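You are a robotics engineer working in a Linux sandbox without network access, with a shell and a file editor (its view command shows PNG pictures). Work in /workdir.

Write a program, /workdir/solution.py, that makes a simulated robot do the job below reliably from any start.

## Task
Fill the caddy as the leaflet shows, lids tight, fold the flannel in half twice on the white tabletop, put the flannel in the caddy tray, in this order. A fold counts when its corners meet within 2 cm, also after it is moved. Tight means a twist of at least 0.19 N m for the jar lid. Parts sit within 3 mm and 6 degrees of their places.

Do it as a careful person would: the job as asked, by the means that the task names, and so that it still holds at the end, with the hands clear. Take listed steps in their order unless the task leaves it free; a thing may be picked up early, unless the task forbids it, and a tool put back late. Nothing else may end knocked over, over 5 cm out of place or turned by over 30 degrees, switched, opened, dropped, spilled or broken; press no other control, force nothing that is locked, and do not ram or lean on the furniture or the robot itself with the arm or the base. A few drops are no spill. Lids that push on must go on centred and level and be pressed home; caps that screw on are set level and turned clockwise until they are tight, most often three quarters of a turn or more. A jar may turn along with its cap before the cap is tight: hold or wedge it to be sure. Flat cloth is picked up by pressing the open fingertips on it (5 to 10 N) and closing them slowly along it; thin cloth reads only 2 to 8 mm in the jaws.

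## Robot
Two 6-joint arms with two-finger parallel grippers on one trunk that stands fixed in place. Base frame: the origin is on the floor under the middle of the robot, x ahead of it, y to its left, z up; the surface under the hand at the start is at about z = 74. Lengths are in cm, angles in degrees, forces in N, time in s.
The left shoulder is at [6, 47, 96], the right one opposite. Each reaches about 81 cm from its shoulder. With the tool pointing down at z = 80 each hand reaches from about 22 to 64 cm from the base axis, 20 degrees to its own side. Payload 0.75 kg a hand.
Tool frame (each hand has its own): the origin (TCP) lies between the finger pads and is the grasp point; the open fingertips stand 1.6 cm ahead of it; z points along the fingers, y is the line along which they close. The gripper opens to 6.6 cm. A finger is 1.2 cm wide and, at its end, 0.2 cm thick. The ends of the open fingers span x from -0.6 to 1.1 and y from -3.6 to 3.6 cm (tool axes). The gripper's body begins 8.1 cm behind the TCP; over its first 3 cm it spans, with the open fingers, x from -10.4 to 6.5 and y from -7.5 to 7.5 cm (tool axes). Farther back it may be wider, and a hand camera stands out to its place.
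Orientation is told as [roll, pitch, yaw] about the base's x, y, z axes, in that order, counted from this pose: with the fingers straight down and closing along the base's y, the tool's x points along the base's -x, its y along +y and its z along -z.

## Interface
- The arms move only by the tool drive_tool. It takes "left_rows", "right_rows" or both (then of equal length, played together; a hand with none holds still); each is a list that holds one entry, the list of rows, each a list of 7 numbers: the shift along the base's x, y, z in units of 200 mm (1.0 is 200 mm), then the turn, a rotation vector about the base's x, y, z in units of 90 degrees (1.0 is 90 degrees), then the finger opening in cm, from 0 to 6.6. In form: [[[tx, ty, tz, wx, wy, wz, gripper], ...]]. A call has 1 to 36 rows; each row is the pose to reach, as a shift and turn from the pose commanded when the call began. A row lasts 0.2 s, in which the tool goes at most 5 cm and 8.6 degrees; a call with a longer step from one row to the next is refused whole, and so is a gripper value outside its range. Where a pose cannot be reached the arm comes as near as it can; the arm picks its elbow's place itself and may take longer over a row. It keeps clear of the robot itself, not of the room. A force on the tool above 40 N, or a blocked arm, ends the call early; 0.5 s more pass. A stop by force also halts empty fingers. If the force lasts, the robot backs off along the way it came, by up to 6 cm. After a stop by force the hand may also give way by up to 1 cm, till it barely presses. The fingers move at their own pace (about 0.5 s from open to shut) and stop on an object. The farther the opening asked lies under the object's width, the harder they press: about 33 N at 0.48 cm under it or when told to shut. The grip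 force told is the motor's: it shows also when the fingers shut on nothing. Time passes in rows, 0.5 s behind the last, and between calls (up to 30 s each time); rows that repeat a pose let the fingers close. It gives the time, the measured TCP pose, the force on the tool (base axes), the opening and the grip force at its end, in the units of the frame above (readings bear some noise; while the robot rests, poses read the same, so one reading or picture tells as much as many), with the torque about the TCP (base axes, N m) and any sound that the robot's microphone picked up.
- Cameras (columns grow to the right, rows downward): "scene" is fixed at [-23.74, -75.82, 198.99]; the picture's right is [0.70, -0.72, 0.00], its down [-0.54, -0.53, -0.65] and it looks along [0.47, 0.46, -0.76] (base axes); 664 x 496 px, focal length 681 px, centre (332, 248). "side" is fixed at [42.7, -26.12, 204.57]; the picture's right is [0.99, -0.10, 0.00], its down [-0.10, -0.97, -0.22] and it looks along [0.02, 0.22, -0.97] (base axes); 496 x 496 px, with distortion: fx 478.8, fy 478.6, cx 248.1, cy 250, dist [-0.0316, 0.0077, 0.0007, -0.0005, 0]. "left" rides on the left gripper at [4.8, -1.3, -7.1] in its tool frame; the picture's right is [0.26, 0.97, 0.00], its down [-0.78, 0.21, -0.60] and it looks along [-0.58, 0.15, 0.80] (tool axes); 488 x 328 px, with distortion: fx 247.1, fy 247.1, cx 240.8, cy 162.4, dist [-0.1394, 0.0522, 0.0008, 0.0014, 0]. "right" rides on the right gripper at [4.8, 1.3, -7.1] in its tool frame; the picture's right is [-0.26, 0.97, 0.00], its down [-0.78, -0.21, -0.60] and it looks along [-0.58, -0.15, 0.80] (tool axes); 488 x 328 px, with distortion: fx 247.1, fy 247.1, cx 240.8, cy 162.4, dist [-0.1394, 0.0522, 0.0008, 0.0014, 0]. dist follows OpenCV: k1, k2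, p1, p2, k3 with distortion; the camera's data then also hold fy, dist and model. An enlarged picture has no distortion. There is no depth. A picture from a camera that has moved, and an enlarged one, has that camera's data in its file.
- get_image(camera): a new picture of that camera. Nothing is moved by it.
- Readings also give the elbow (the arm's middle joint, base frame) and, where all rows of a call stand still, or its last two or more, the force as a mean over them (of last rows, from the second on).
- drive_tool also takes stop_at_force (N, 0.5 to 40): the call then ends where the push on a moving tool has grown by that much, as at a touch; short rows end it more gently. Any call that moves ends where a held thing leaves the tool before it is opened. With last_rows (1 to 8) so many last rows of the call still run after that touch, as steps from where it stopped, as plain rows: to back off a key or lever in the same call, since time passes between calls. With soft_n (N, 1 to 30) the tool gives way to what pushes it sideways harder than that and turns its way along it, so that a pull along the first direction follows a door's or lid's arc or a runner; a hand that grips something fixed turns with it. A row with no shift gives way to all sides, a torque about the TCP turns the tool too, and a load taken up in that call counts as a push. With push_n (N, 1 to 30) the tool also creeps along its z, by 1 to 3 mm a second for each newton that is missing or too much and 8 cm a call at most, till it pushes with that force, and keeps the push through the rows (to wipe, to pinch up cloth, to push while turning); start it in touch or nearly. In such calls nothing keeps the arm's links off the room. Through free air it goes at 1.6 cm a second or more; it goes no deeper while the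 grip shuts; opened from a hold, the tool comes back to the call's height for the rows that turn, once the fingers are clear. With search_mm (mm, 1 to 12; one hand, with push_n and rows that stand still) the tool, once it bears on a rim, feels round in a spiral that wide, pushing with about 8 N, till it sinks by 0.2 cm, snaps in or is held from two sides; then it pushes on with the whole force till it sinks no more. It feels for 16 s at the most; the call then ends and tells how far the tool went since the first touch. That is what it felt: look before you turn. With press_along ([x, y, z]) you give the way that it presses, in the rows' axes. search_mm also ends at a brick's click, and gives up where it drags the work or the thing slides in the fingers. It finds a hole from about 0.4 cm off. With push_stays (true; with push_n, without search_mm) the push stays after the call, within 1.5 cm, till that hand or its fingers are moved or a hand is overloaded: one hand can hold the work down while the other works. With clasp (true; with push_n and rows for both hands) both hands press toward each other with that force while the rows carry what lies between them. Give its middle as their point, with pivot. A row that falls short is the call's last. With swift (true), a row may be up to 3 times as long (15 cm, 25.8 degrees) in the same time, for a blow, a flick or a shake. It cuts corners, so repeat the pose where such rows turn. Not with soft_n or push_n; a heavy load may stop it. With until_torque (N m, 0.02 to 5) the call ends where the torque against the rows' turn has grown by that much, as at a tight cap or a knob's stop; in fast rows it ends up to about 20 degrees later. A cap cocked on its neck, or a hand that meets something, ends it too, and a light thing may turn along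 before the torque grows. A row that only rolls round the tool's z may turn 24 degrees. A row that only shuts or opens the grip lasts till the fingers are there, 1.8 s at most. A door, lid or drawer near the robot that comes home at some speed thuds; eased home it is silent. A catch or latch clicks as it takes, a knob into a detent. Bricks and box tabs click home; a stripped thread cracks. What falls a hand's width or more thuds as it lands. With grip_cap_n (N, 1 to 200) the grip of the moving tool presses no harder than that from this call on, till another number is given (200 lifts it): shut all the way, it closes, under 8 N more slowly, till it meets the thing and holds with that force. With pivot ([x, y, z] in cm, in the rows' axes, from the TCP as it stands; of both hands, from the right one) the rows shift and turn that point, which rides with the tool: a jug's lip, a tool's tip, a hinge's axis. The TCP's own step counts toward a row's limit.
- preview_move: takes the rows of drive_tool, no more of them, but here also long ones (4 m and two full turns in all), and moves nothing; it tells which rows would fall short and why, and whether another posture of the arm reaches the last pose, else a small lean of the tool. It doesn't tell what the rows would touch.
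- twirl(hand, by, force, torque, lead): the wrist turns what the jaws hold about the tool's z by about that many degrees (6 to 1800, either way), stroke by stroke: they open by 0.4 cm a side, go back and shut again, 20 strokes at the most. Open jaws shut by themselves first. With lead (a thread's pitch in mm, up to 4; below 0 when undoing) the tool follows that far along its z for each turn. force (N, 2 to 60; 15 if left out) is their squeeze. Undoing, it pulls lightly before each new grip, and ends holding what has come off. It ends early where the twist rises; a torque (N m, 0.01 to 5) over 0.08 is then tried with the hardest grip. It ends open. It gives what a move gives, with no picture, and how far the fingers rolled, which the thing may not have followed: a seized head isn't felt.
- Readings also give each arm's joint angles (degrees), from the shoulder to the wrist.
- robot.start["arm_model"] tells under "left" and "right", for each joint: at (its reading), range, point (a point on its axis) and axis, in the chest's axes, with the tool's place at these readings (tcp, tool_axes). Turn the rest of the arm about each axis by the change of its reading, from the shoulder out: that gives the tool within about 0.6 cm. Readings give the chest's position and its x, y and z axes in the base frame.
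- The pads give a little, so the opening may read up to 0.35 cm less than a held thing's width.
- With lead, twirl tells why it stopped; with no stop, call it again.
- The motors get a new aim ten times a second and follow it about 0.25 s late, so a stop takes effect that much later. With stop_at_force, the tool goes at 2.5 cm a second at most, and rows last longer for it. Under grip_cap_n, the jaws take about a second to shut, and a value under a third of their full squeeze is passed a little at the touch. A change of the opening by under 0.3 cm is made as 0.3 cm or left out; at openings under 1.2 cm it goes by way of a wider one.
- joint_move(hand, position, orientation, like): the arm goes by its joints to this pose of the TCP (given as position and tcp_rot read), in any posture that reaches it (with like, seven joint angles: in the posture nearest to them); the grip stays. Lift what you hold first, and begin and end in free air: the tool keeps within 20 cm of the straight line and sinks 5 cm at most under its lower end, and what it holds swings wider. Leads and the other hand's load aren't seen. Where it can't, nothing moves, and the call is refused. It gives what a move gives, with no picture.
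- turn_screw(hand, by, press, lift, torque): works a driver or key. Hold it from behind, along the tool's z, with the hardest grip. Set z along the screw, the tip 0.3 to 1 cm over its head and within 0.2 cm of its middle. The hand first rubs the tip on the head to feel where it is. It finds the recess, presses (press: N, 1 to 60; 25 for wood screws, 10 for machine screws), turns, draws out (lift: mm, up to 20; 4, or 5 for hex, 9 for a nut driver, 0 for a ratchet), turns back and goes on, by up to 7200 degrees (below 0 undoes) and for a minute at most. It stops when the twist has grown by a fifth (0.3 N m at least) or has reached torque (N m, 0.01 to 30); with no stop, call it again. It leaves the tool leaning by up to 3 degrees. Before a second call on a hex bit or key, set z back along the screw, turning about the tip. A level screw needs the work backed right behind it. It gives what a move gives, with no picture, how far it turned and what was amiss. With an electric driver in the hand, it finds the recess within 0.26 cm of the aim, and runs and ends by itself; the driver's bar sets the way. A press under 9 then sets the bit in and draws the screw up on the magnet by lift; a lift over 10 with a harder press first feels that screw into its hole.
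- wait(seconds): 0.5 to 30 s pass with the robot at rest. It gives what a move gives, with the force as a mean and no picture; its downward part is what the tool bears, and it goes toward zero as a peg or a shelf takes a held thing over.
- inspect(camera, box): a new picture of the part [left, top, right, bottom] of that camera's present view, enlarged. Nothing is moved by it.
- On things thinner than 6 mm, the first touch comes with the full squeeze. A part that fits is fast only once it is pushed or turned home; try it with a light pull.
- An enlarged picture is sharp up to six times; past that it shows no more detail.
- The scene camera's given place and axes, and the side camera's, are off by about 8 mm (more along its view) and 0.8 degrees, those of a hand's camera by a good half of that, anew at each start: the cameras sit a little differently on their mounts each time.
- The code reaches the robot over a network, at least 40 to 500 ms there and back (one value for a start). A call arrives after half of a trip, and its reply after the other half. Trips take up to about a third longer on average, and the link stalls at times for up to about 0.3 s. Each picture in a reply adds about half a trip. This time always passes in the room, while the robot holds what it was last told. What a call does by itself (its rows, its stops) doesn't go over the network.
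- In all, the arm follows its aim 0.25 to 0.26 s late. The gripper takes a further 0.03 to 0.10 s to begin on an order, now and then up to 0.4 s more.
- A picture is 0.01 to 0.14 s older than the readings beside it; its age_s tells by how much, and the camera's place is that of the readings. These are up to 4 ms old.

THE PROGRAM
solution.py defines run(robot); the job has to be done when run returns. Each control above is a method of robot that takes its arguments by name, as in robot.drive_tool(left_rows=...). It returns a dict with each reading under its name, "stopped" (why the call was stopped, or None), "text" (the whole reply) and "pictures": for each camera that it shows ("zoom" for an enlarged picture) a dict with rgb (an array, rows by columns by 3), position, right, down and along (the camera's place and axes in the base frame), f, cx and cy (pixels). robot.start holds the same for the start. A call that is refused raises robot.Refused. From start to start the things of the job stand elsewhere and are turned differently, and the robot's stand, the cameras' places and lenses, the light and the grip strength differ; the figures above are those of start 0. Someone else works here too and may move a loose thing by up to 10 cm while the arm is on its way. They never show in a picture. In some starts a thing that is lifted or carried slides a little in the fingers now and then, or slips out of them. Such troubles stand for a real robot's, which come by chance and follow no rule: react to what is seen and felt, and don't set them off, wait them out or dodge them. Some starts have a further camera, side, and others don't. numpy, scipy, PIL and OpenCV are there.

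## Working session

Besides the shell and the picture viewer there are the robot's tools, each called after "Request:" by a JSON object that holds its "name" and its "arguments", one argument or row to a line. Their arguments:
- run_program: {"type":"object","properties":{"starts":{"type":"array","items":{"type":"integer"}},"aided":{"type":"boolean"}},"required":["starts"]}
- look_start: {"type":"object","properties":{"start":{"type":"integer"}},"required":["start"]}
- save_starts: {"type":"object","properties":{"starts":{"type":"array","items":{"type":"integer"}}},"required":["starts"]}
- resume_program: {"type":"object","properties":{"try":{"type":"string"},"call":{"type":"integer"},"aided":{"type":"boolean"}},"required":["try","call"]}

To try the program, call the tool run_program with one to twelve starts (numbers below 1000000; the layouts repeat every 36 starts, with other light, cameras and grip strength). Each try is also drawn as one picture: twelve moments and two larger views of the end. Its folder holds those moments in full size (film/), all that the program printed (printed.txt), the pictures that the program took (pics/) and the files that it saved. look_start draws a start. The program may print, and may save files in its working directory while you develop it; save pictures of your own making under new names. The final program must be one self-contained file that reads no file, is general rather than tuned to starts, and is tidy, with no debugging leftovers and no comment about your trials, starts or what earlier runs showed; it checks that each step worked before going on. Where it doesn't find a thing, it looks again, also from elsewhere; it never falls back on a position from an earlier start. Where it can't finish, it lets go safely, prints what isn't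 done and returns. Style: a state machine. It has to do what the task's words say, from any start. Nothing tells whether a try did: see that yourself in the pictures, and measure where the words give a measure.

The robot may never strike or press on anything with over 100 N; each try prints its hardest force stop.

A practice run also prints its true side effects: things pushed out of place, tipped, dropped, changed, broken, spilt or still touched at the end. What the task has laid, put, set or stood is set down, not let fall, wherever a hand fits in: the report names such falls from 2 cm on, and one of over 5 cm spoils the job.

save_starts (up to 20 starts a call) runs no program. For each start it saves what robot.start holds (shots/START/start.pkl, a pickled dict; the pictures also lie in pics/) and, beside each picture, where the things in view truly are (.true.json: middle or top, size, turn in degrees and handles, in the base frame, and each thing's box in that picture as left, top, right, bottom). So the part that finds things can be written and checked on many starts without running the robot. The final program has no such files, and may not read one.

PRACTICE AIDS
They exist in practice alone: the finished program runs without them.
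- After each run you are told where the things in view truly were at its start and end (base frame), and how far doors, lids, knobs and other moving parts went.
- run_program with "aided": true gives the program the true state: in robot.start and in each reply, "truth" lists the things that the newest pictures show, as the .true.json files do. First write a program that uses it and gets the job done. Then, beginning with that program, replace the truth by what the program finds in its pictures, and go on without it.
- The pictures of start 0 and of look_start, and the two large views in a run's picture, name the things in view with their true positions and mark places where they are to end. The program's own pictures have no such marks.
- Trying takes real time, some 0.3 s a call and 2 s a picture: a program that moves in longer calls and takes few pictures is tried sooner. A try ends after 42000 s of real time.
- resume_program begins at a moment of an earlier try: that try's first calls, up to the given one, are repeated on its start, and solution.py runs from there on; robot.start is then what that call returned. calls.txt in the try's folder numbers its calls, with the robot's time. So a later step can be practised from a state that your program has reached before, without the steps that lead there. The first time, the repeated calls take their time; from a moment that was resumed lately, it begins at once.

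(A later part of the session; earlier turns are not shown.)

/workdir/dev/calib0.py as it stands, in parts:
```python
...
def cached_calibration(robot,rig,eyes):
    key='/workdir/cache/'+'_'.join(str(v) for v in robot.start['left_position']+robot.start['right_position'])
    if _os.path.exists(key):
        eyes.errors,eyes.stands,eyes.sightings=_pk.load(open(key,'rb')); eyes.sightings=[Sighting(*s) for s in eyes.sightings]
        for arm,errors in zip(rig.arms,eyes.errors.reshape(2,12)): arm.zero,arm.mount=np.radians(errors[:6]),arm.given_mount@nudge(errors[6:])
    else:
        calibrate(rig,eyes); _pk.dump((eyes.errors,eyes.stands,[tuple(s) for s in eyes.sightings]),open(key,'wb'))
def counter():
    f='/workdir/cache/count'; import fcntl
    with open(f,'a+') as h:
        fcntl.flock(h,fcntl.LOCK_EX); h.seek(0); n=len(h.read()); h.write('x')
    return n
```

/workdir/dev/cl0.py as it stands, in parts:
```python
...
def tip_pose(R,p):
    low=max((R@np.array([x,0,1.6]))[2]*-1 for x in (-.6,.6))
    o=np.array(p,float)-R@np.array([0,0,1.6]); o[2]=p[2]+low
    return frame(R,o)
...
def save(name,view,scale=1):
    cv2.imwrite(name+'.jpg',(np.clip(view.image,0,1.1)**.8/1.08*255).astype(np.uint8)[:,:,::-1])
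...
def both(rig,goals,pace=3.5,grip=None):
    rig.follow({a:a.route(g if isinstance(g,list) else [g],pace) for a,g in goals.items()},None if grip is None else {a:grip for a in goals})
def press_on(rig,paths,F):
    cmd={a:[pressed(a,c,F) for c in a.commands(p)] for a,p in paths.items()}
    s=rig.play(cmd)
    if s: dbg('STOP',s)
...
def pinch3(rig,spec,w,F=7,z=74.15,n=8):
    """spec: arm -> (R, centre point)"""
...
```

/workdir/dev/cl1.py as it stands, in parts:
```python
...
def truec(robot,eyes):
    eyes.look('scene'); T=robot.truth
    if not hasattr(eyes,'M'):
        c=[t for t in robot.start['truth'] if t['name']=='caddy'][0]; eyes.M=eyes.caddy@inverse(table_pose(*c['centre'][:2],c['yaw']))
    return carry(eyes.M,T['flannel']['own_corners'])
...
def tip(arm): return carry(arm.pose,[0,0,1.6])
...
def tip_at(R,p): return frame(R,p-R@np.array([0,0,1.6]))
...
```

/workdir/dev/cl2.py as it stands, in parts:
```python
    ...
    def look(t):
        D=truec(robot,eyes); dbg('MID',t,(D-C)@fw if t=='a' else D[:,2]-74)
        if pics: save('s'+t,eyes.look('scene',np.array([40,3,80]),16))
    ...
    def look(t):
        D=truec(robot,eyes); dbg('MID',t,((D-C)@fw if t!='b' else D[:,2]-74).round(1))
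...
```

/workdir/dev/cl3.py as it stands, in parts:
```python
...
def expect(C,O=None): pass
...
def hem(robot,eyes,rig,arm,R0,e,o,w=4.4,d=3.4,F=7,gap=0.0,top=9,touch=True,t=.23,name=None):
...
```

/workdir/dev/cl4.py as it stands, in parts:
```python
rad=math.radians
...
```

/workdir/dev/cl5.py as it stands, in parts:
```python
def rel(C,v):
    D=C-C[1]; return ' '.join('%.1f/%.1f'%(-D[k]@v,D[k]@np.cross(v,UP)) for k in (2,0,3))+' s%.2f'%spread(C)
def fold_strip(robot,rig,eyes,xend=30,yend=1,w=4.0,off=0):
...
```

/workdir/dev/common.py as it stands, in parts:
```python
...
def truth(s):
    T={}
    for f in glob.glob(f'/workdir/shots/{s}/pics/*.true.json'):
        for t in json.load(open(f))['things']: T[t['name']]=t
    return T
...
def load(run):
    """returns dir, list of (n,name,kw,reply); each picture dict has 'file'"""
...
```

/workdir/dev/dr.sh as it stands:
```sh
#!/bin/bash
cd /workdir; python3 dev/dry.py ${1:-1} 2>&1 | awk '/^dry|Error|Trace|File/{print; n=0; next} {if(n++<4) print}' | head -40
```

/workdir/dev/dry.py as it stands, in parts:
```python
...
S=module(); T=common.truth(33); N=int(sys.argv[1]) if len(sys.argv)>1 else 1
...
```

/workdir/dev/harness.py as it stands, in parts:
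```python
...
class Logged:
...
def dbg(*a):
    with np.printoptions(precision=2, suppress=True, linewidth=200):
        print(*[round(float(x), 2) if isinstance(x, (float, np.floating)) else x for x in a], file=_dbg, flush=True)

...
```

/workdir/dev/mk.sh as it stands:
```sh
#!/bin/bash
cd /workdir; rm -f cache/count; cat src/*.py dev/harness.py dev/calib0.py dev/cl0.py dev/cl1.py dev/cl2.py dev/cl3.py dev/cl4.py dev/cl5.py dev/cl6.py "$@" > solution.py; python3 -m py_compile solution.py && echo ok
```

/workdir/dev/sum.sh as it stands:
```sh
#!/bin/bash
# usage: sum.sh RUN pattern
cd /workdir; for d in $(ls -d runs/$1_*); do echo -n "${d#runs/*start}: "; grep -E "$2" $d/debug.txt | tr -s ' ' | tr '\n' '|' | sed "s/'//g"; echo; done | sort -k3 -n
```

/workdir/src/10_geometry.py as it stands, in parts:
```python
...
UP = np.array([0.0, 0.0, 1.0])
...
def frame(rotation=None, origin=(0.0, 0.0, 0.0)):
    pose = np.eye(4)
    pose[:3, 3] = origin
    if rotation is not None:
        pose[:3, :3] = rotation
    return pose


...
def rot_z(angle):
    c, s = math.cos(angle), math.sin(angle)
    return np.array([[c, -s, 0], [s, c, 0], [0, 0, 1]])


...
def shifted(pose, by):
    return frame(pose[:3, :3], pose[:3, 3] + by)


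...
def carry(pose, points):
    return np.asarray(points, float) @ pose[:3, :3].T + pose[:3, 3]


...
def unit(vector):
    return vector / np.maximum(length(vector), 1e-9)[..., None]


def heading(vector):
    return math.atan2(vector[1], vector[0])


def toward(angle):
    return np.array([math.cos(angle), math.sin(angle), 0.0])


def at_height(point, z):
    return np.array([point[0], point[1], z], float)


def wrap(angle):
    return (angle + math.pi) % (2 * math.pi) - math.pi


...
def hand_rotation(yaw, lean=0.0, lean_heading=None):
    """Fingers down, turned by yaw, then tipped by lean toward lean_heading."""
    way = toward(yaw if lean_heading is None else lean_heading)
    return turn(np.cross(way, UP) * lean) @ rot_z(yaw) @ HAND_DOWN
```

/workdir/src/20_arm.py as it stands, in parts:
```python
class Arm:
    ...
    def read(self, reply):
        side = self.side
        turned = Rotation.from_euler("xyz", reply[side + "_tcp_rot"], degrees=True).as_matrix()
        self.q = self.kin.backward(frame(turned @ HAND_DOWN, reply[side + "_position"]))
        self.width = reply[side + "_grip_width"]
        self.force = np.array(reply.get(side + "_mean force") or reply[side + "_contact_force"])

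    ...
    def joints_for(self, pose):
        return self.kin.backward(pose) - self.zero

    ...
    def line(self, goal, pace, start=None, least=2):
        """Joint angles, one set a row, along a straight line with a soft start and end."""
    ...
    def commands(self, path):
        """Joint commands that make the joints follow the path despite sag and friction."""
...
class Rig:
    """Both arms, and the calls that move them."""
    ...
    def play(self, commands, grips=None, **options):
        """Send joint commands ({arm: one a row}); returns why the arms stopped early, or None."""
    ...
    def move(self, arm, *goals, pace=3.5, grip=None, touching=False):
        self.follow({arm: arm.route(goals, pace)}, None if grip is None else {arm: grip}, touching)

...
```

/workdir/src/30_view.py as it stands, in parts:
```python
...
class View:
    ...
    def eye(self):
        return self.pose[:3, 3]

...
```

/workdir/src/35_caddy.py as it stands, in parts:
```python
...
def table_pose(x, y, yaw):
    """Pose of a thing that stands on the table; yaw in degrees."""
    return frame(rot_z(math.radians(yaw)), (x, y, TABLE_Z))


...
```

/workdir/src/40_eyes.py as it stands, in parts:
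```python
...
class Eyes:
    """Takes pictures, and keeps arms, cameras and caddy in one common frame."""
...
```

```bash
cd /workdir && cat > dev/cl7.py <<'E'
def push_ruck(robot,rig,eyes,C,p,stop=4.6,F=6,w=6.6):
    L,Rr=rig.left,rig.right; u=unit(at_height(C[3]+C[0]-C[2]-C[1],0)); m=C.mean(0)-7.3*np.cross(u,UP); S={L:1,Rr:-1}; span=stop+p
    RS={k:hand_rotation(heading(s*u),rad(24),heading(-s*u)) for k,s in S.items()}
    def P(k,x,z=0): return tip_pose(RS[k],at_height(m+S[k]*x*u,74.22+z))
    both(rig,{k:[P(k,span+5,9),P(k,span,1.5)] for k in S},grip=w)
    press_on(rig,{k:k.line(P(k,span),.6,least=4) for k in S},F)
    press_on(rig,{k:[k.joints_for(P(k,x)) for x in np.linspace(span,stop-.15,12)] for k in S},F)
    both(rig,{k:[P(k,stop+.3,1.5),P(k,span+4,9)] for k in S},2); rig.move(L,frame(hand_rotation(0),(32,38,100))); E=truec(robot,eyes)
    save('t0',eyes.look('scene',m+2*UP,14)); return E,m,u
def lay3(robot,eyes,rig,A,end,v,Lh,lam=10,h=.8,drag=2,slope=41,fw=2.5,log=None,ro=.4):
    R=min((hand_rotation(heading(s*v)-math.pi/2,rad(lam),heading(-v)) for s in (1,-1)),key=lambda R:abs(A.joints_for(tip_at(R,end))[5]))
    run=(Lh+1-h)/math.tan(rad(slope)); P=[end+h*UP-drag*v-(1-u)*(run*v-(Lh+1-h)*UP) for u in np.linspace(0,1,14)]+[end+h*UP-drag*v*u for u in (.75,.5,.25,0)]
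    z=max(tip(A)[2],P[0][2]+2.5); rig.move(A,tip_at(R,at_height(P[0],z)),pace=2.5); rig.move(A,tip_at(R,P[0]),pace=1.5); rig.play({A:A.commands([A.joints_for(tip_at(R,p)) for p in P])})
    log.append('laid '+rel(truec(robot,eyes),v))
    ws=[1,2,3,4,5,6,6.6,6.6]; rig.play({A:A.commands([A.joints_for(tip_at(R,P[-1]+v*w*ro+w*.08*UP)) for w in ws])},{A:ws})
    rig.move(A,shifted(A.pose,8*UP+fw*v),pace=2)
def fold_gather(robot,rig,eyes,C,p=4,F=6,**kw):
    A=rig.right; E,m,u=push_ruck(robot,rig,eyes,C,p); out=np.cross(u,UP); m=m+((E.mean(0)-m)@u)*u; log=['push',((E-C)@u).round(1)]
    R=hand_rotation(heading(out),rad(4)); rig.move(A,tip_pose(R,m+11*UP)); pinch3(rig,{A:(R,m)},6.6,F,74.25,14); D=truec(robot,eyes); log+=['R%.2f'%A.width,((D-E)@u).round(1)]; save('t1',eyes.look('scene',m+2*UP,12))
    rig.play({A:A.commands(A.line(tip_pose(R,at_height(m,87)-2*Y),1.5))}); D=truec(robot,eyes); log.append((D-tip(A))[[2,1,0,3],2].round(1)); Lh=float(np.clip(tip(A)[2]-D[:,2].mean(),6,11)); save('t3',eyes.look('scene',tip(A)-2*UP,11))
    v=toward(rad(165)); end=np.array([36.5,-2.5,74.2]); lay3(robot,eyes,rig,A,end,v,Lh,log=log,**kw); rig.move(A,frame(hand_rotation(0),(30,-35,100)))
    lf=np.cross(v,UP); c=end-Lh*v-7*lf; expect([c]*4,[c,c+14.8*v,c+14.8*(lf+v),c+14.8*lf]); G=truec(robot,eyes); save('t4',eyes.look('scene',end,12))
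    dbg('FOLD2',*log,'END',rel(G,v)); return v
def carry_hem(robot,rig,eyes,v,name,kind='spine',w=6.6,d=5.9,F=6,tray=False,side=0):
    A=rig.right; C=truec(robot,eyes); O=carry(eyes.M,robot.truth['flannel']['corners']); m=at_height(O.mean(0),74); lf=np.cross(v,UP); lf*=np.sign(lf@(m-C.mean(0)))
    o=v if kind=='spine' else unit(v+lf); e=m+o*((np.sort(O@o)[-2:].mean() if kind=='spine' else (O@o).max()-.4)-m@o)+side*lf
    R0=min((hand_rotation(heading(s*o)-math.pi/2) for s in (1,-1)),key=lambda R:abs(A.joints_for(tip_at(R,m))[5])); rig.move(A,tip_at(R0,e-d/2*o+9*UP))
    log=[kind,w]+hem(robot,eyes,rig,A,R0,e,o,w,d,F,.12,6,False,.46)[1:]; log.append('grip '+rel(truec(robot,eyes),v)); save(name+'1',eyes.look('scene',m+2*UP,11)); a=tip(A)
    rig.play({A:A.commands(A.line(tip_at(R0,a+(13 if kind=='spine' else 18)*UP-4*o),1.5))}); D=truec(robot,eyes); log.append((D-tip(A))[[2,1,0,3],2].round(1)); Lh=float(np.clip(tip(A)[2]-D[:,2].mean(),6,16)); save(name+'2',eyes.look('scene',tip(A)-3*UP,11))
    off=a-m; rot=np.eye(3); goal=np.array([37,-2,74.2])
    if tray:
        T=robot.truth['caddy']; cad=eyes.M@table_pose(*T['centre'][:2],T['yaw']); goal=carry(cad,[0,4.6,1.15])
        rot=rot_z(min((wrap(heading(t)-heading(v)) for t in (cad[:3,0],-cad[:3,0],cad[:3,1])),key=abs))
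    v,o=rot@v,rot@o; lay3(robot,eyes,rig,A,goal+o*(off@(rot.T@o)-.5*tray),o,Lh,log=[],drag=1.5,fw=1); rig.move(A,shifted(A.pose,4*UP),frame(hand_rotation(.5),(32,-2,96)) if tray else frame(hand_rotation(0),(30,-35,100)))
    G=truec(robot,eyes); save(name+'4',eyes.look('scene',goal,12)); dbg('CARRY',*log,'END',rel(G,v))
E
cat > dev/exp28.py <<'E'
VS=[(dict(p=3),dict(),dict(w=5.2,d=4.5)),(dict(p=4.2),dict(kind='corner'),dict()),(dict(p=5.4),dict(w=5.2,d=4.5),dict(kind='corner'))]
def main(robot):
    robot=Logged(robot); n=counter(); rig=Rig(robot); eyes=Eyes(rig); cached_calibration(robot,rig,eyes); k1,k2,k3=VS[n%len(VS)]; dbg('VAR',n)
    C=fold_strip(robot,rig,eyes); v=fold_gather(robot,rig,eyes,C,**k1); carry_hem(robot,rig,eyes,v,'c',**k2); carry_hem(robot,rig,eyes,v,'d',tray=True,**k3)
E
sed -i 's#dev/cl6.py#dev/cl6.py dev/cl7.py#' dev/mk.sh; dev/mk.sh dev/exp28.py && dev/dr.sh 3
```

```text
ok
REACH right [50.6 -6.6 90.5] [ 45.  55.  32. -10.  87. -30.]
REACH right [50.6 -6.4 88.8] [ 45.  56.  34.  -9.  84. -29.]
REACH right [50.7 -6.3 87.8] [ 45.  57.  33.  -9.  84. -29.]
REACH right [50.6 -6.3 87.8] [ 45.  58.  32.  -9.  86. -29.]
dry 0 done
REACH right [50.6 -6.6 90.5] [ 45.  55.  32. -10.  87. -30.]
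REACH right [50.6 -6.4 88.8] [ 45.  56.  34.  -9.  84. -29.]
REACH right [50.7 -6.3 87.8] [ 45.  57.  33.  -9.  84. -29.]
REACH right [50.6 -6.3 87.8] [ 45.  58.  32.  -9.  86. -29.]
dry 1 done
REACH right [50.6 -6.6 90.5] [ 45.  55.  32. -10.  87. -30.]
REACH right [50.6 -6.4 88.8] [ 45.  56.  34.  -9.  84. -29.]
REACH right [50.7 -6.3 87.8] [ 45.  57.  33.  -9.  84. -29.]
REACH right [50.6 -6.3 87.8] [ 45.  58.  32.  -9.  86. -29.]
dry 2 done
```

```bash
cd /workdir && python3 dev/dry.py 3 2>&1 | awk '/^dry/{print; next} {print}' | awk 'NR%3==0 || /dry/' | head -40
```

```text
REACH right [50.7 -6.3 87.8] [ 45.  57.  33.  -9.  84. -29.]
REACH right [48.5 -5.4 91.3] [ 47.  57.  25.  -7.  94. -30.]
REACH right [50.8 -6.5 93.5] [ 45.  57.  22.  -9.  94. -31.]
REACH right [51.  -6.  90.5] [ 45.  62.  18.  -9.  94. -31.]
REACH right [49.9 -5.2 90.3] [ 46.  57.  27.  -9.  89. -29.]
dry 0 done
REACH right [50.6 -6.4 88.8] [ 45.  56.  34.  -9.  84. -29.]
REACH right [36.2  3.8 77.4] [60. 66. 34. -2. 81. 30.]
REACH right [36.6  4.  78.2] [60. 66. 33. -2. 81. 30.]
REACH right [36.3  3.9 77. ] [60. 67. 33. -3. 81. 30.]
REACH right [36.1  3.3 75.2] [60. 69. 33. -2. 81. 30.]
REACH right [33.8  3.6 77. ] [64. 68. 32. -8. 86. 35.]
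REACH right [33.2  4.5 77.2] [65. 71. 25. -8. 89. 35.]
REACH right [32.9  4.9 79.8] [65. 72. 19. -8. 95. 35.]
REACH right [32.5  5.1 86.2] [ 66.  67.  17.  -8. 100.  35.]
REACH right [32.   4.3 93. ] [ 66.  59.  19.  -8. 104.  34.]
dry 1 done
REACH right [50.6 -6.6 90.5] [ 45.  55.  32. -10.  87. -30.]
REACH right [50.6 -6.3 87.8] [ 45.  58.  32.  -9.  86. -29.]
REACH right [49.7 -5.8 92.3] [ 46.  59.  21.  -9.  95. -30.]
REACH right [49.7 -5.5 89.3] [ 46.  59.  26.  -9.  90. -29.]
REACH right [36.2  3.8 76.7] [60. 68. 32. -2. 81. 30.]
REACH right [36.6  3.9 78.1] [60. 66. 34. -3. 81. 30.]
REACH right [36.2  3.8 76.4] [60. 68. 33. -3. 81. 30.]
REACH right [36.2  3.2 74.9] [60. 69. 33. -2. 80. 30.]
dry 2 done
```

```bash
cd /workdir && sed -i 's/end=np.array(\[36.5,-2.5,74.2\])/end=np.array([35.5,-5,74.2])/; s/goal=np.array(\[37,-2,74.2\])/goal=np.array([35,-5.5,74.2])/; s/Lh=float(np.clip(tip(A)\[2\]-D\[:,2\].mean(),6,16))/Lh=float(np.clip(tip(A)[2]-D[:,2].mean(),6,10.5 if kind=="spine" else 15.5))/' dev/cl7.py && dev/mk.sh dev/exp28.py && python3 dev/dry.py 3 2>&1 | awk 'NR%2==0 || /dry/' | head -30
```

```text
ok
dry 0 done
dry 1 done
dry 2 done
```

Request:
{"name": "run_program", "arguments": {
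  "starts": [33,69,105,141,177,213],
  "aided": true
}}

```text
start 33: the program ran to its end; ended at 156 s after 86 calls; force stops 0; side effects: none; picture: runs/042_start33/film.png
truly, at the start (base frame, cm): caddy middle [46.9, -31.0, 75.5], turned 70.0 degrees; soaking jar middle [32.6, 28.0, 76.8], turned -9.0 degrees; ring sieve middle [32.9, 40.0, 76.3], turned 20.0 degrees; silver wash bottle middle [48.6, 54.4, 78.5], turned 135.0 degrees; eye loupe middle [44.2, 34.2, 76.2], turned -122.0 degrees; ring brush middle [26.3, 32.2, 78.5], turned -59.0 degrees; jar lid middle [54.0, 41.6, 74.7], turned 42.0 degrees; bottle cap middle [50.0, 23.3, 75.0], turned -127.0 degrees; flannel middle [47.0, 6.3, 74.2], its own corners [[30.8, 19.1, 74.1], [33.7, -9.3, 74.3], [63.2, -6.6, 74.1], [60.5, 21.9, 74.1]], 97% lying open; white tabletop top [56.2, 7.5, 74.0], turned -90.0 degrees; caddy tray top [42.6, -29.5, 74.8], turned 70.0 degrees
truly, at the end (base frame, cm): caddy middle [46.9, -31.0, 75.5], turned 70.0 degrees; soaking jar middle [32.6, 28.0, 76.8], turned -9.0 degrees; ring sieve middle [32.9, 40.0, 76.3], turned 20.0 degrees; silver wash bottle middle [48.6, 54.4, 78.5], turned 135.0 degrees; eye loupe middle [44.2, 34.2, 76.2], turned -122.0 degrees; ring brush middle [26.3, 32.2, 78.5], turned -59.0 degrees; jar lid middle [54.0, 41.6, 74.7], turned 42.0 degrees; bottle cap middle [50.0, 23.3, 75.0], turned -127.0 degrees; flannel middle [45.7, -29.3, 76.2], its own corners [[53.4, -26.4, 75.3], [53.1, -30.2, 77.1], [55.0, -27.1, 77.2], [51.6, -30.8, 75.4]], 23% lying open; white tabletop top [56.2, 7.5, 74.0], turned -90.0 degrees; caddy tray top [42.6, -29.5, 74.8], turned 70.0 degrees

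start 69: the program ran to its end; ended at 165 s after 88 calls; force stops 0; side effects: none; picture: runs/042_start69/film.png
truly, at the start (base frame, cm): caddy middle [46.9, -31.1, 75.5], turned 70.0 degrees; soaking jar middle [32.6, 27.9, 76.8], turned -9.0 degrees; ring sieve middle [32.9, 40.0, 76.3], turned 20.0 degrees; silver wash bottle middle [48.6, 54.3, 78.5], turned 135.0 degrees; eye loupe middle [44.2, 34.2, 76.2], turned -122.0 degrees; ring brush middle [26.3, 32.2, 78.5], turned -59.0 degrees; jar lid middle [54.0, 41.6, 74.7], turned 42.0 degrees; bottle cap middle [50.0, 23.3, 75.0], turned -127.0 degrees; flannel middle [47.0, 6.3, 74.2], its own corners [[30.8, 19.1, 74.1], [33.6, -9.3, 74.3], [63.2, -6.6, 74.1], [60.5, 21.9, 74.1]], 97% lying open; white tabletop top [56.2, 7.5, 74.0], turned -90.0 degrees; caddy tray top [42.6, -29.5, 74.8], turned 70.0 degrees
truly, at the end (base frame, cm): caddy middle [46.9, -31.1, 75.5], turned 70.0 degrees; soaking jar middle [32.6, 27.9, 76.8], turned -9.0 degrees; ring sieve middle [32.9, 40.0, 76.3], turned 20.0 degrees; silver wash bottle middle [48.6, 54.3, 78.5], turned 135.0 degrees; eye loupe middle [44.2, 34.2, 76.2], turned -122.0 degrees; ring brush middle [26.3, 32.2, 78.5], turned -59.0 degrees; jar lid middle [54.0, 41.6, 74.7], turned 42.0 degrees; bottle cap middle [50.0, 23.3, 75.0], turned -127.0 degrees; flannel middle [45.0, -29.6, 76.0], its own corners [[47.4, -23.6, 74.9], [50.8, -25.7, 76.8], [51.1, -24.3, 76.7], [45.4, -28.5, 76.1]], 23% lying open; white tabletop top [56.2, 7.5, 74.0], turned -90.0 degrees; caddy tray top [42.6, -29.5, 74.8], turned 70.0 degrees

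start 105: the program ran to its end; ended at 161 s after 86 calls; force stops 0; side effects: none; picture: runs/042_start105/film.png
truly, at the start (base frame, cm): caddy middle [46.9, -31.1, 75.5], turned 70.0 degrees; soaking jar middle [32.6, 27.9, 76.8], turned -9.0 degrees; ring sieve middle [32.9, 40.0, 76.3], turned 20.0 degrees; silver wash bottle middle [48.6, 54.3, 78.5], turned 135.0 degrees; eye loupe middle [44.2, 34.2, 76.2], turned -122.0 degrees; ring brush middle [26.3, 32.2, 78.5], turned -59.0 degrees; jar lid middle [54.0, 41.6, 74.7], turned 42.0 degrees; bottle cap middle [50.0, 23.3, 75.0], turned -127.0 degrees; flannel middle [47.0, 6.3, 74.2], its own corners [[30.8, 19.1, 74.1], [33.6, -9.3, 74.3], [63.2, -6.6, 74.1], [60.5, 21.9, 74.1]], 97% lying open; white tabletop top [56.2, 7.5, 74.0], turned -90.0 degrees; caddy tray top [42.6, -29.5, 74.8], turned 70.0 degrees
truly, at the end (base frame, cm): caddy middle [46.9, -31.1, 75.5], turned 70.0 degrees; soaking jar middle [32.6, 27.9, 76.8], turned -9.0 degrees; ring sieve middle [32.9, 40.0, 76.3], turned 20.0 degrees; silver wash bottle middle [48.6, 54.3, 78.5], turned 135.0 degrees; eye loupe middle [44.2, 34.2, 76.2], turned -122.0 degrees; ring brush middle [26.3, 32.2, 78.5], turned -59.0 degrees; jar lid middle [54.0, 41.6, 74.7], turned 42.0 degrees; bottle cap middle [50.0, 23.3, 75.0], turned -127.0 degrees; flannel middle [44.2, -27.9, 75.8], its own corners [[53.0, -28.1, 76.3], [51.9, -24.2, 75.2], [51.6, -23.7, 75.4], [52.5, -23.4, 75.6]], 21% lying open; white tabletop top [56.2, 7.5, 74.0], turned -90.0 degrees; caddy tray top [42.6, -29.5, 74.8], turned 70.0 degrees

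start 141: the program ran to its end; ended at 183 s after 87 calls; force stops 0; side effects: none; picture: runs/042_start141/film.png
truly, at the start (base frame, cm): caddy middle [46.9, -31.1, 75.5], turned 70.0 degrees; soaking jar middle [32.6, 27.9, 76.8], turned -9.0 degrees; ring sieve middle [32.9, 40.0, 76.3], turned 20.0 degrees; silver wash bottle middle [48.6, 54.3, 78.5], turned 135.0 degrees; eye loupe middle [44.2, 34.2, 76.2], turned -122.0 degrees; ring brush middle [26.3, 32.2, 78.5], turned -59.0 degrees; jar lid middle [54.0, 41.6, 74.7], turned 42.0 degrees; bottle cap middle [50.0, 23.3, 75.0], turned -127.0 degrees; flannel middle [47.0, 6.3, 74.2], its own corners [[30.8, 19.1, 74.1], [33.6, -9.3, 74.3], [63.2, -6.6, 74.1], [60.5, 21.9, 74.1]], 97% lying open; white tabletop top [56.2, 7.5, 74.0], turned -90.0 degrees; caddy tray top [42.6, -29.5, 74.8], turned 70.0 degrees
truly, at the end (base frame, cm): caddy middle [46.9, -31.1, 75.5], turned 70.0 degrees; soaking jar middle [32.6, 27.9, 76.8], turned -9.0 degrees; ring sieve middle [32.9, 40.0, 76.3], turned 20.0 degrees; silver wash bottle middle [48.6, 54.3, 78.5], turned 135.0 degrees; eye loupe middle [44.2, 34.2, 76.2], turned -122.0 degrees; ring brush middle [26.3, 32.2, 78.5], turned -59.0 degrees; jar lid middle [54.0, 41.6, 74.7], turned 42.0 degrees; bottle cap middle [50.0, 23.3, 75.0], turned -127.0 degrees; flannel middle [45.0, -30.3, 76.3], its own corners [[46.4, -29.6, 74.9], [48.4, -25.9, 74.9], [51.0, -24.8, 75.2], [51.3, -25.2, 75.1]], 22% lying open; white tabletop top [56.2, 7.5, 74.0], turned -90.0 degrees; caddy tray top [42.6, -29.5, 74.8], turned 70.0 degrees

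start 177: the program ran to its end; ended at 166 s after 87 calls; force stops 0; side effects: none; picture: runs/042_start177/film.png
truly, at the start (base frame, cm): caddy middle [46.9, -31.1, 75.5], turned 70.0 degrees; soaking jar middle [32.6, 27.9, 76.8], turned -9.0 degrees; ring sieve middle [32.9, 40.0, 76.3], turned 20.0 degrees; silver wash bottle middle [48.6, 54.3, 78.5], turned 135.0 degrees; eye loupe middle [44.2, 34.2, 76.2], turned -122.0 degrees; ring brush middle [26.3, 32.2, 78.5], turned -59.0 degrees; jar lid middle [54.0, 41.6, 74.7], turned 42.0 degrees; bottle cap middle [50.0, 23.3, 75.0], turned -127.0 degrees; flannel middle [47.0, 6.3, 74.2], its own corners [[30.8, 19.1, 74.1], [33.6, -9.3, 74.3], [63.2, -6.6, 74.1], [60.5, 21.9, 74.1]], 97% lying open; white tabletop top [56.2, 7.5, 74.0], turned -90.0 degrees; caddy tray top [42.6, -29.5, 74.8], turned 70.0 degrees
truly, at the end (base frame, cm): caddy middle [46.9, -31.1, 75.5], turned 70.0 degrees; soaking jar middle [32.6, 27.9, 76.8], turned -9.0 degrees; ring sieve middle [32.9, 40.0, 76.3], turned 20.0 degrees; silver wash bottle middle [48.6, 54.3, 78.5], turned 135.0 degrees; eye loupe middle [44.2, 34.2, 76.2], turned -122.0 degrees; ring brush middle [26.3, 32.2, 78.5], turned -59.0 degrees; jar lid middle [54.0, 41.6, 74.7], turned 42.0 degrees; bottle cap middle [50.0, 23.3, 75.0], turned -127.0 degrees; flannel middle [42.7, -29.1, 75.7], its own corners [[51.2, -24.7, 74.9], [48.9, -27.8, 74.9], [48.8, -28.4, 76.1], [51.1, -25.6, 75.0]], 24% lying open; white tabletop top [56.2, 7.5, 74.0], turned -90.0 degrees; caddy tray top [42.6, -29.5, 74.8], turned 70.0 degrees

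start 213: the program ran to its end; ended at 173 s after 88 calls; force stops 0; side effects: none; picture: runs/042_start213/film.png
truly, at the start (base frame, cm): caddy middle [46.9, -31.0, 75.5], turned 70.0 degrees; soaking jar middle [32.6, 28.0, 76.8], turned -9.0 degrees; ring sieve middle [32.9, 40.0, 76.3], turned 20.0 degrees; silver wash bottle middle [48.6, 54.4, 78.5], turned 135.0 degrees; eye loupe middle [44.2, 34.2, 76.2], turned -122.0 degrees; ring brush middle [26.3, 32.2, 78.5], turned -59.0 degrees; jar lid middle [54.0, 41.6, 74.7], turned 42.0 degrees; bottle cap middle [50.0, 23.3, 75.0], turned -127.0 degrees; flannel middle [47.0, 6.3, 74.2], its own corners [[30.8, 19.1, 74.1], [33.7, -9.3, 74.3], [63.2, -6.6, 74.1], [60.5, 21.9, 74.1]], 97% lying open; white tabletop top [56.2, 7.5, 74.0], turned -90.0 degrees; caddy tray top [42.6, -29.5, 74.8], turned 70.0 degrees
truly, at the end (base frame, cm): caddy middle [46.9, -31.0, 75.5], turned 70.0 degrees; soaking jar middle [32.6, 28.0, 76.8], turned -9.0 degrees; ring sieve middle [32.9, 40.0, 76.3], turned 20.0 degrees; silver wash bottle middle [48.6, 54.4, 78.5], turned 135.0 degrees; eye loupe middle [44.2, 34.2, 76.2], turned -122.0 degrees; ring brush middle [26.3, 32.2, 78.5], turned -59.0 degrees; jar lid middle [54.0, 41.6, 74.7], turned 42.0 degrees; bottle cap middle [50.0, 23.3, 75.0], turned -127.0 degrees; flannel middle [45.0, -29.1, 75.6], its own corners [[56.0, -28.3, 77.6], [52.1, -26.8, 76.3], [51.2, -25.3, 75.7], [56.2, -24.4, 77.1]], 30% lying open; white tabletop top [56.2, 7.5, 74.0], turned -90.0 degrees; caddy tray top [42.6, -29.5, 74.8], turned 70.0 degrees
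```

```bash
cd /workdir; dev/sum.sh 042 'VAR|FOLD2|CARRY|Trouble|Error'; cat > dev/grid.sh <<'E'
#!/bin/bash
# usage: grid.sh RUN scale name1 name2 ...
cd /workdir; r=$1; sc=$2; shift 2; python3 - <<P
import glob,cv2,numpy as np,re
ds=glob.glob('runs/${r}_*'); names="$*".split()
def var(d):
    m=re.search(r'VAR (\d+)',open(d+'/debug.txt').read()); return int(m.group(1)) if m else 0
rows=[]; W,H=int(664*$sc),int(496*$sc)
for d in sorted(ds,key=var):
    row=[]
    for n in names:
        im=cv2.imread(f'{d}/{n}.jpg'); im=np.zeros((H,W,3),np.uint8) if im is None else cv2.resize(im,(W,H),interpolation=cv2.INTER_AREA)
        cv2.putText(im,f'{var(d)}:{d.split("start")[1]} {n}',(3,14),0,.5,(0,200,255),1); row.append(im)
    rows.append(np.hstack(row))
cv2.imwrite('view/m.png',np.vstack(rows))
P
E
chmod +x dev/grid.sh; dev/grid.sh 042 0.36 t0 t1 t3 t4 c1 c2 c4 d4
```

```text
177: VAR 0|FOLD2 push [-3.2 2.9 2.9 -3.3] R0.36 [-2.2 -0.6 6. -2.2] [ -7.8 -13. -9.8 -9.2] laid -2.8/-3.3 -3.9/2.4 -4.3/2.5 s6.08 END -3.2/-3.0 -4.4/2.3 -4.7/2.4 s5.66|CARRY spine 6.6 g-0.27/-0.15 W0.61 grip -4.6/-3.3 -4.5/2.0 -4.9/2.2 s5.70 [ -4.5 -11.4 -8.1 -9.2] END -4.8/-1.3 -3.6/1.6 -3.5/1.0 s5.05|CARRY spine 5.2 g-0.37/-0.24 W0.53 grip -4.6/-1.1 -3.6/1.9 -3.5/1.3 s4.75 [ -6.8 -11.8 -8.5 -9.2] END 0.1/-0.6 1.1/3.7 1.3/2.8 s4.57|
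69: VAR 1|FOLD2 push [-4. 3.9 3.9 -3.9] R0.80 [ 0. 3.3 3.4 -0.8] [ -4.9 -7.2 -10.8 -8.6] laid -1.2/1.9 3.1/-1.6 -1.9/-1.4 s5.51 END -1.1/1.9 3.1/-1.6 -1.9/-1.4 s5.49|CARRY corner 6.6 g-0.35/-0.21 W0.61 grip -0.7/1.5 2.9/-1.7 -2.0/-1.4 s4.93 [-10.6 -10.2 -13.5 -11.7] END -0.1/1.2 5.5/-2.9 -0.2/-2.9 s6.98|CARRY spine 6.6 g-0.22/-0.11 W0.40 grip 0.3/1.0 5.8/-1.7 0.1/-2.1 s6.18 [ -5.6 -5.8 -13.1 -12.3] END -0.2/1.4 -3.9/0.8 -4.1/-4.5 s7.11|
105: VAR 2|FOLD2 push [-5.6 5.6 5.6 -5.5] R0.81 [0.5 1.6 1.7 0. ] [-7.7 -8.3 -9.7 -8.1] laid -0.1/0.3 -1.1/1.4 -2.9/2.3 s3.64 END -0.1/0.3 -1.2/1.3 -2.9/2.0 s3.55|CARRY spine 5.2 g-0.04/0.06 W0.84 grip 0.0/0.3 -0.5/0.3 -2.6/1.1 s2.78 [ -7.8 -8.2 -11.2 -10.3] END 0.0/0.3 0.6/-1.7 -2.1/-3.1 s4.03|CARRY corner 6.6 g-0.14/0.00 W0.84 grip 0.1/0.0 0.6/-1.3 -2.0/-2.4 s3.17 [ -9.6 -10.2 -12.2 -13.1] END -0.5/0.4 2.4/-3.3 0.3/1.0 s4.78|
141: VAR 3|FOLD2 push [-2.8 3. 3. -2.9] R0.35 [-2.2 3.6 3.7 -2.2] [ -8.5 -12.2 -9.5 -8.4] laid -3.9/5.3 -1.0/0.3 -4.1/2.8 s6.56 END -3.8/5.3 -1.0/0.3 -4.1/2.8 s6.52|CARRY spine 6.6 g-0.34/-0.21 W0.88 grip -4.7/5.0 -0.4/-0.0 -3.7/2.2 s6.85 [-10. -12.9 -12.9 -9.8] END -1.4/0.9 -0.8/-2.2 -2.2/1.1 s3.59|CARRY spine 5.2 g-0.22/-0.07 W0.48 grip -0.9/0.7 -0.8/-2.1 -2.1/1.2 s3.57 [ -9.3 -12.9 -12.9 -10.5] END 2.1/1.9 -0.6/-4.2 2.5/1.6 s6.66|
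33: VAR 4|FOLD2 push [-4.1 4.4 4.5 -4.1] R0.32 [-1.2 -0.2 -0.3 -1.1] [-11.8 -12.2 -9.4 -9.5] laid 2.0/2.0 -6.2/-1.5 -2.3/0.9 s8.99 END 1.9/2.3 -6.0/-1.4 -2.9/0.7 s8.91|CARRY corner 6.6 g-0.19/-0.06 W0.32 grip 2.3/1.0 -6.0/-1.2 -2.3/1.6 s8.71 [-13.1 -12.1 -11.6 -14.5] END 2.0/0.8 -2.2/1.2 -3.7/6.4 s7.96|CARRY spine 6.6 g-0.13/-0.04 W0.64 grip 1.0/1.1 -2.3/0.8 -4.6/5.7 s7.38 [-12. -11.9 -10.3 -12.1] END 0.7/3.6 -1.0/3.7 -1.2/-1.1 s5.34|
213: VAR 5|FOLD2 push [-6.3 0. 0. -6.5] R0.29 [0.4 1.6 2.1 0.4] [ -9. -10.6 -12.8 -12.8] laid -1.7/1.4 -5.1/0.1 -4.2/0.6 s5.34 END -1.8/1.4 -5.1/0.1 -4.2/0.6 s5.31|CARRY spine 5.2 g-0.35/-0.23 W0.89 grip -1.8/1.4 -5.2/-0.1 -4.3/0.4 s5.42 [ -8. -9.2 -12.8 -12.8] END -1.8/1.5 -0.9/0.4 -1.3/0.5 s2.41|CARRY corner 6.6 g-0.37/-0.19 W0.43 grip -1.8/0.9 -1.1/0.4 -1.7/0.5 s2.12 [-12.2 -12.6 -16. -17.7] END -1.4/1.1 4.2/-0.1 3.0/3.7 s5.97|
```

View /workdir/view/m.png

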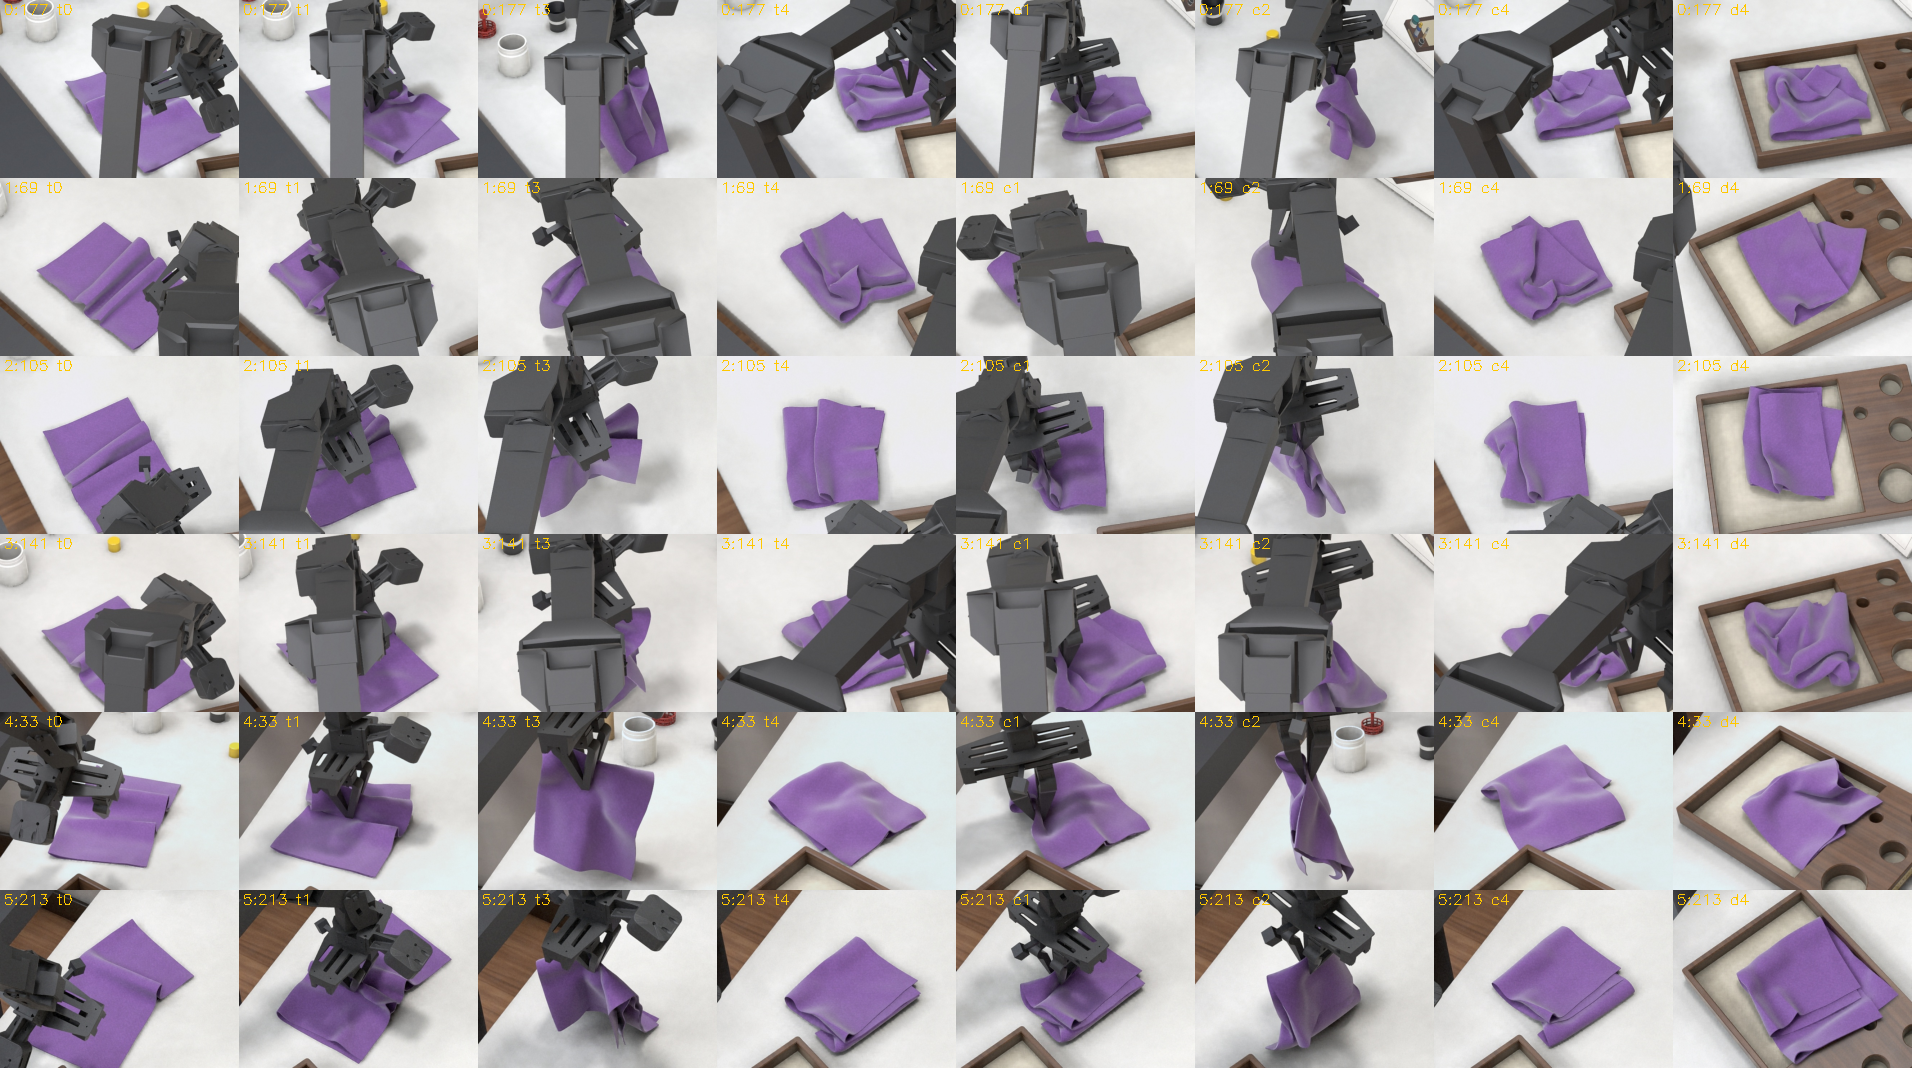

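```bash
cd /workdir; grep -h -E "STOP|width" runs/042_*/debug.txt | cut -c1-200; cat dev/common.py; python3 - <<'E'
import sys; sys.path.insert(0,'/workdir/dev')
import common,numpy as np
for r in ('042_start213','040_start69','042_start105'):
    L=common.load(r)
    for n,name,kw,d in L[14:30]:
        if name=='drive_tool' and 'left_rows' in kw and 'right_rows' in kw and d['right_position'][2]<78.5 and abs(d['right_tcp_rot'][0])>15 and abs(abs(d['right_tcp_rot'][2])-90)<15: print(r,n,d['left_position'],d['left_contact_force'],d['right_position'],d['right_contact_force'],d['right_tcp_rot'],d['stopped'])
E
```

```text
width  0.2 0.2 [-0.13  0.06  0.06] [-0.07  0.02 -0.06] [-0.06 -0.09  0.02] [ 0.25  0.16 -0.08]
width  0.81 [ 0.01 -0.15 -0.13] [ 0.12 -0.03 -0.04]
width  0.22 0.22 [-0.12 -0.02  0.02] [-0.07  0.1  -0.05] [-0.01 -0.03  0.03] [ 0.24  0.27 -0.06]
width  0.35 [-0.08 -0.29 -0.31] [-0.12  0.1  -0.31]
width  0.29 0.21 [-0.1   0.05 -0.09] [-0.07 -0.01 -0.14] [-0.02  0.08 -0.13] [ 0.07  0.05 -0.14]
width  0.36 [-0.06 -0.16 -0.3 ] [-0.23  0.15 -0.3 ]
width stopped in row 7 (left hand): the held t 0.19 0.19 [ 0.03 -0.09  0.15] [-0.1   0.   -0.08] [ 0.11 -0.06  0.18] [ 0.15 -0.05  0.22]
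width  0.29 [-0.13 -0.18 -0.3 ] [ 0.04 -0.23 -0.34]
width  0.2 0.2 [-0.08  0.01  0.03] [-0.19 -0.01 -0.08] [ 0.13 -0.12  0.04] [ 0.01 -0.03 -0.1 ]
width  0.32 [-0.15 -0.16 -0.32] [ 0.06 -0.21 -0.33]
width  0.21 0.21 [ 0.01  0.04 -0.02] [-0.17 -0.1  -0.11] [-0.04 -0.09 -0.03] [ 0.16 -0.08 -0.13]
width  0.8 [ 0.03 -0.08 -0.28] [ 0.08  0.07 -0.33]
import json,glob,pickle,numpy as np,cv2
def truth(s):
    T={}
    for f in glob.glob(f'/workdir/shots/{s}/pics/*.true.json'):
        for t in json.load(open(f))['things']: T[t['name']]=t
    return T
def start(s): return pickle.load(open(f'/workdir/shots/{s}/start.pkl','rb'))

import os
def load(run):
    """returns dir, list of (n,name,kw,reply); each picture dict has 'file'"""
    d=sorted(glob.glob(f'/workdir/runs/{run}'))[0] if not str(run).startswith('/') else run
    L=[]
    with open(d+'/log.pkl','rb') as f:
        while True:
            try: L.append(pickle.load(f))
            except (EOFError,pickle.UnpicklingError): break
    files=sorted(glob.glob(d+'/pics/*.png'),key=lambda f:int(os.path.basename(f).split('_')[0]))
    by={}
    for f in files: by.setdefault(os.path.basename(f)[:-4].split('_')[1],[]).append(f)
    for e in L:
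        for c,p in e[3].get('pictures',{}).items():
            if by.get(c): p['file']=by[c].pop(0)
    return d,L
def picture(e,cam=None):
    r=e[3]; cam=cam or list(r['pictures'])[0]
    p=dict(r['pictures'][cam]); p['rgb']=cv2.imread(p['file'])[:,:,::-1].copy()
    return p
def truths(L):
    T={}
    for e in L:
        for t in e[3].get('truth') or []: T[t['name']]=t
    return T
```

```bash
cd /workdir && python3 - <<'E'
import sys; sys.path.insert(0,'/workdir/dev')
import common,numpy as np
for r in ('042_start213','040_start69','042_start105'):
    d0,L=common.load(r)
    for n,name,kw,d in L[14:30]:
        if name=='drive_tool' and 'left_rows' in kw and 'right_rows' in kw and d['right_position'][2]<76.5 and n>17: print(r,n,d['left_position'],d['left_contact_force'],d['right_position'],d['right_contact_force'],d['right_tcp_rot'],d['stopped'])
E
```

```text
042_start213 22 [35.87, 11.62, 75.77] [2.0, -1.8, 2.1] [34.99, -9.26, 75.63] [0.3, 0.9, 3.8] [1.6, 22.1, -86.6] None
042_start213 23 [35.91, 6.3, 75.64] [-6.2, 6.6, 3.3] [35.03, -3.8, 75.48] [-5.9, -8.4, 2.5] [2.0, 22.0, -87.0] None
040_start69 22 [35.85, 7.69, 76.02] [2.3, -2.8, 2.4] [35.51, -5.62, 75.47] [-2.5, -2.9, 3.4] [1.5, 21.5, -86.4] None
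040_start69 23 [35.86, 6.12, 75.81] [-6.1, 6.2, 3.0] [35.75, -3.69, 75.5] [-6.8, -8.2, 2.5] [2.0, 22.0, -86.1] None
042_start105 21 [35.54, 11.98, 75.65] [-4.1, 4.8, 6.5] [35.06, -9.66, 75.34] [-4.6, -3.1, 4.6] [1.0, 21.8, -86.1] None
042_start105 22 [35.79, 6.6, 75.6] [-6.0, 7.4, 5.0] [35.34, -4.24, 75.24] [-5.6, -7.8, 4.3] [1.8, 21.9, -86.1] None
```

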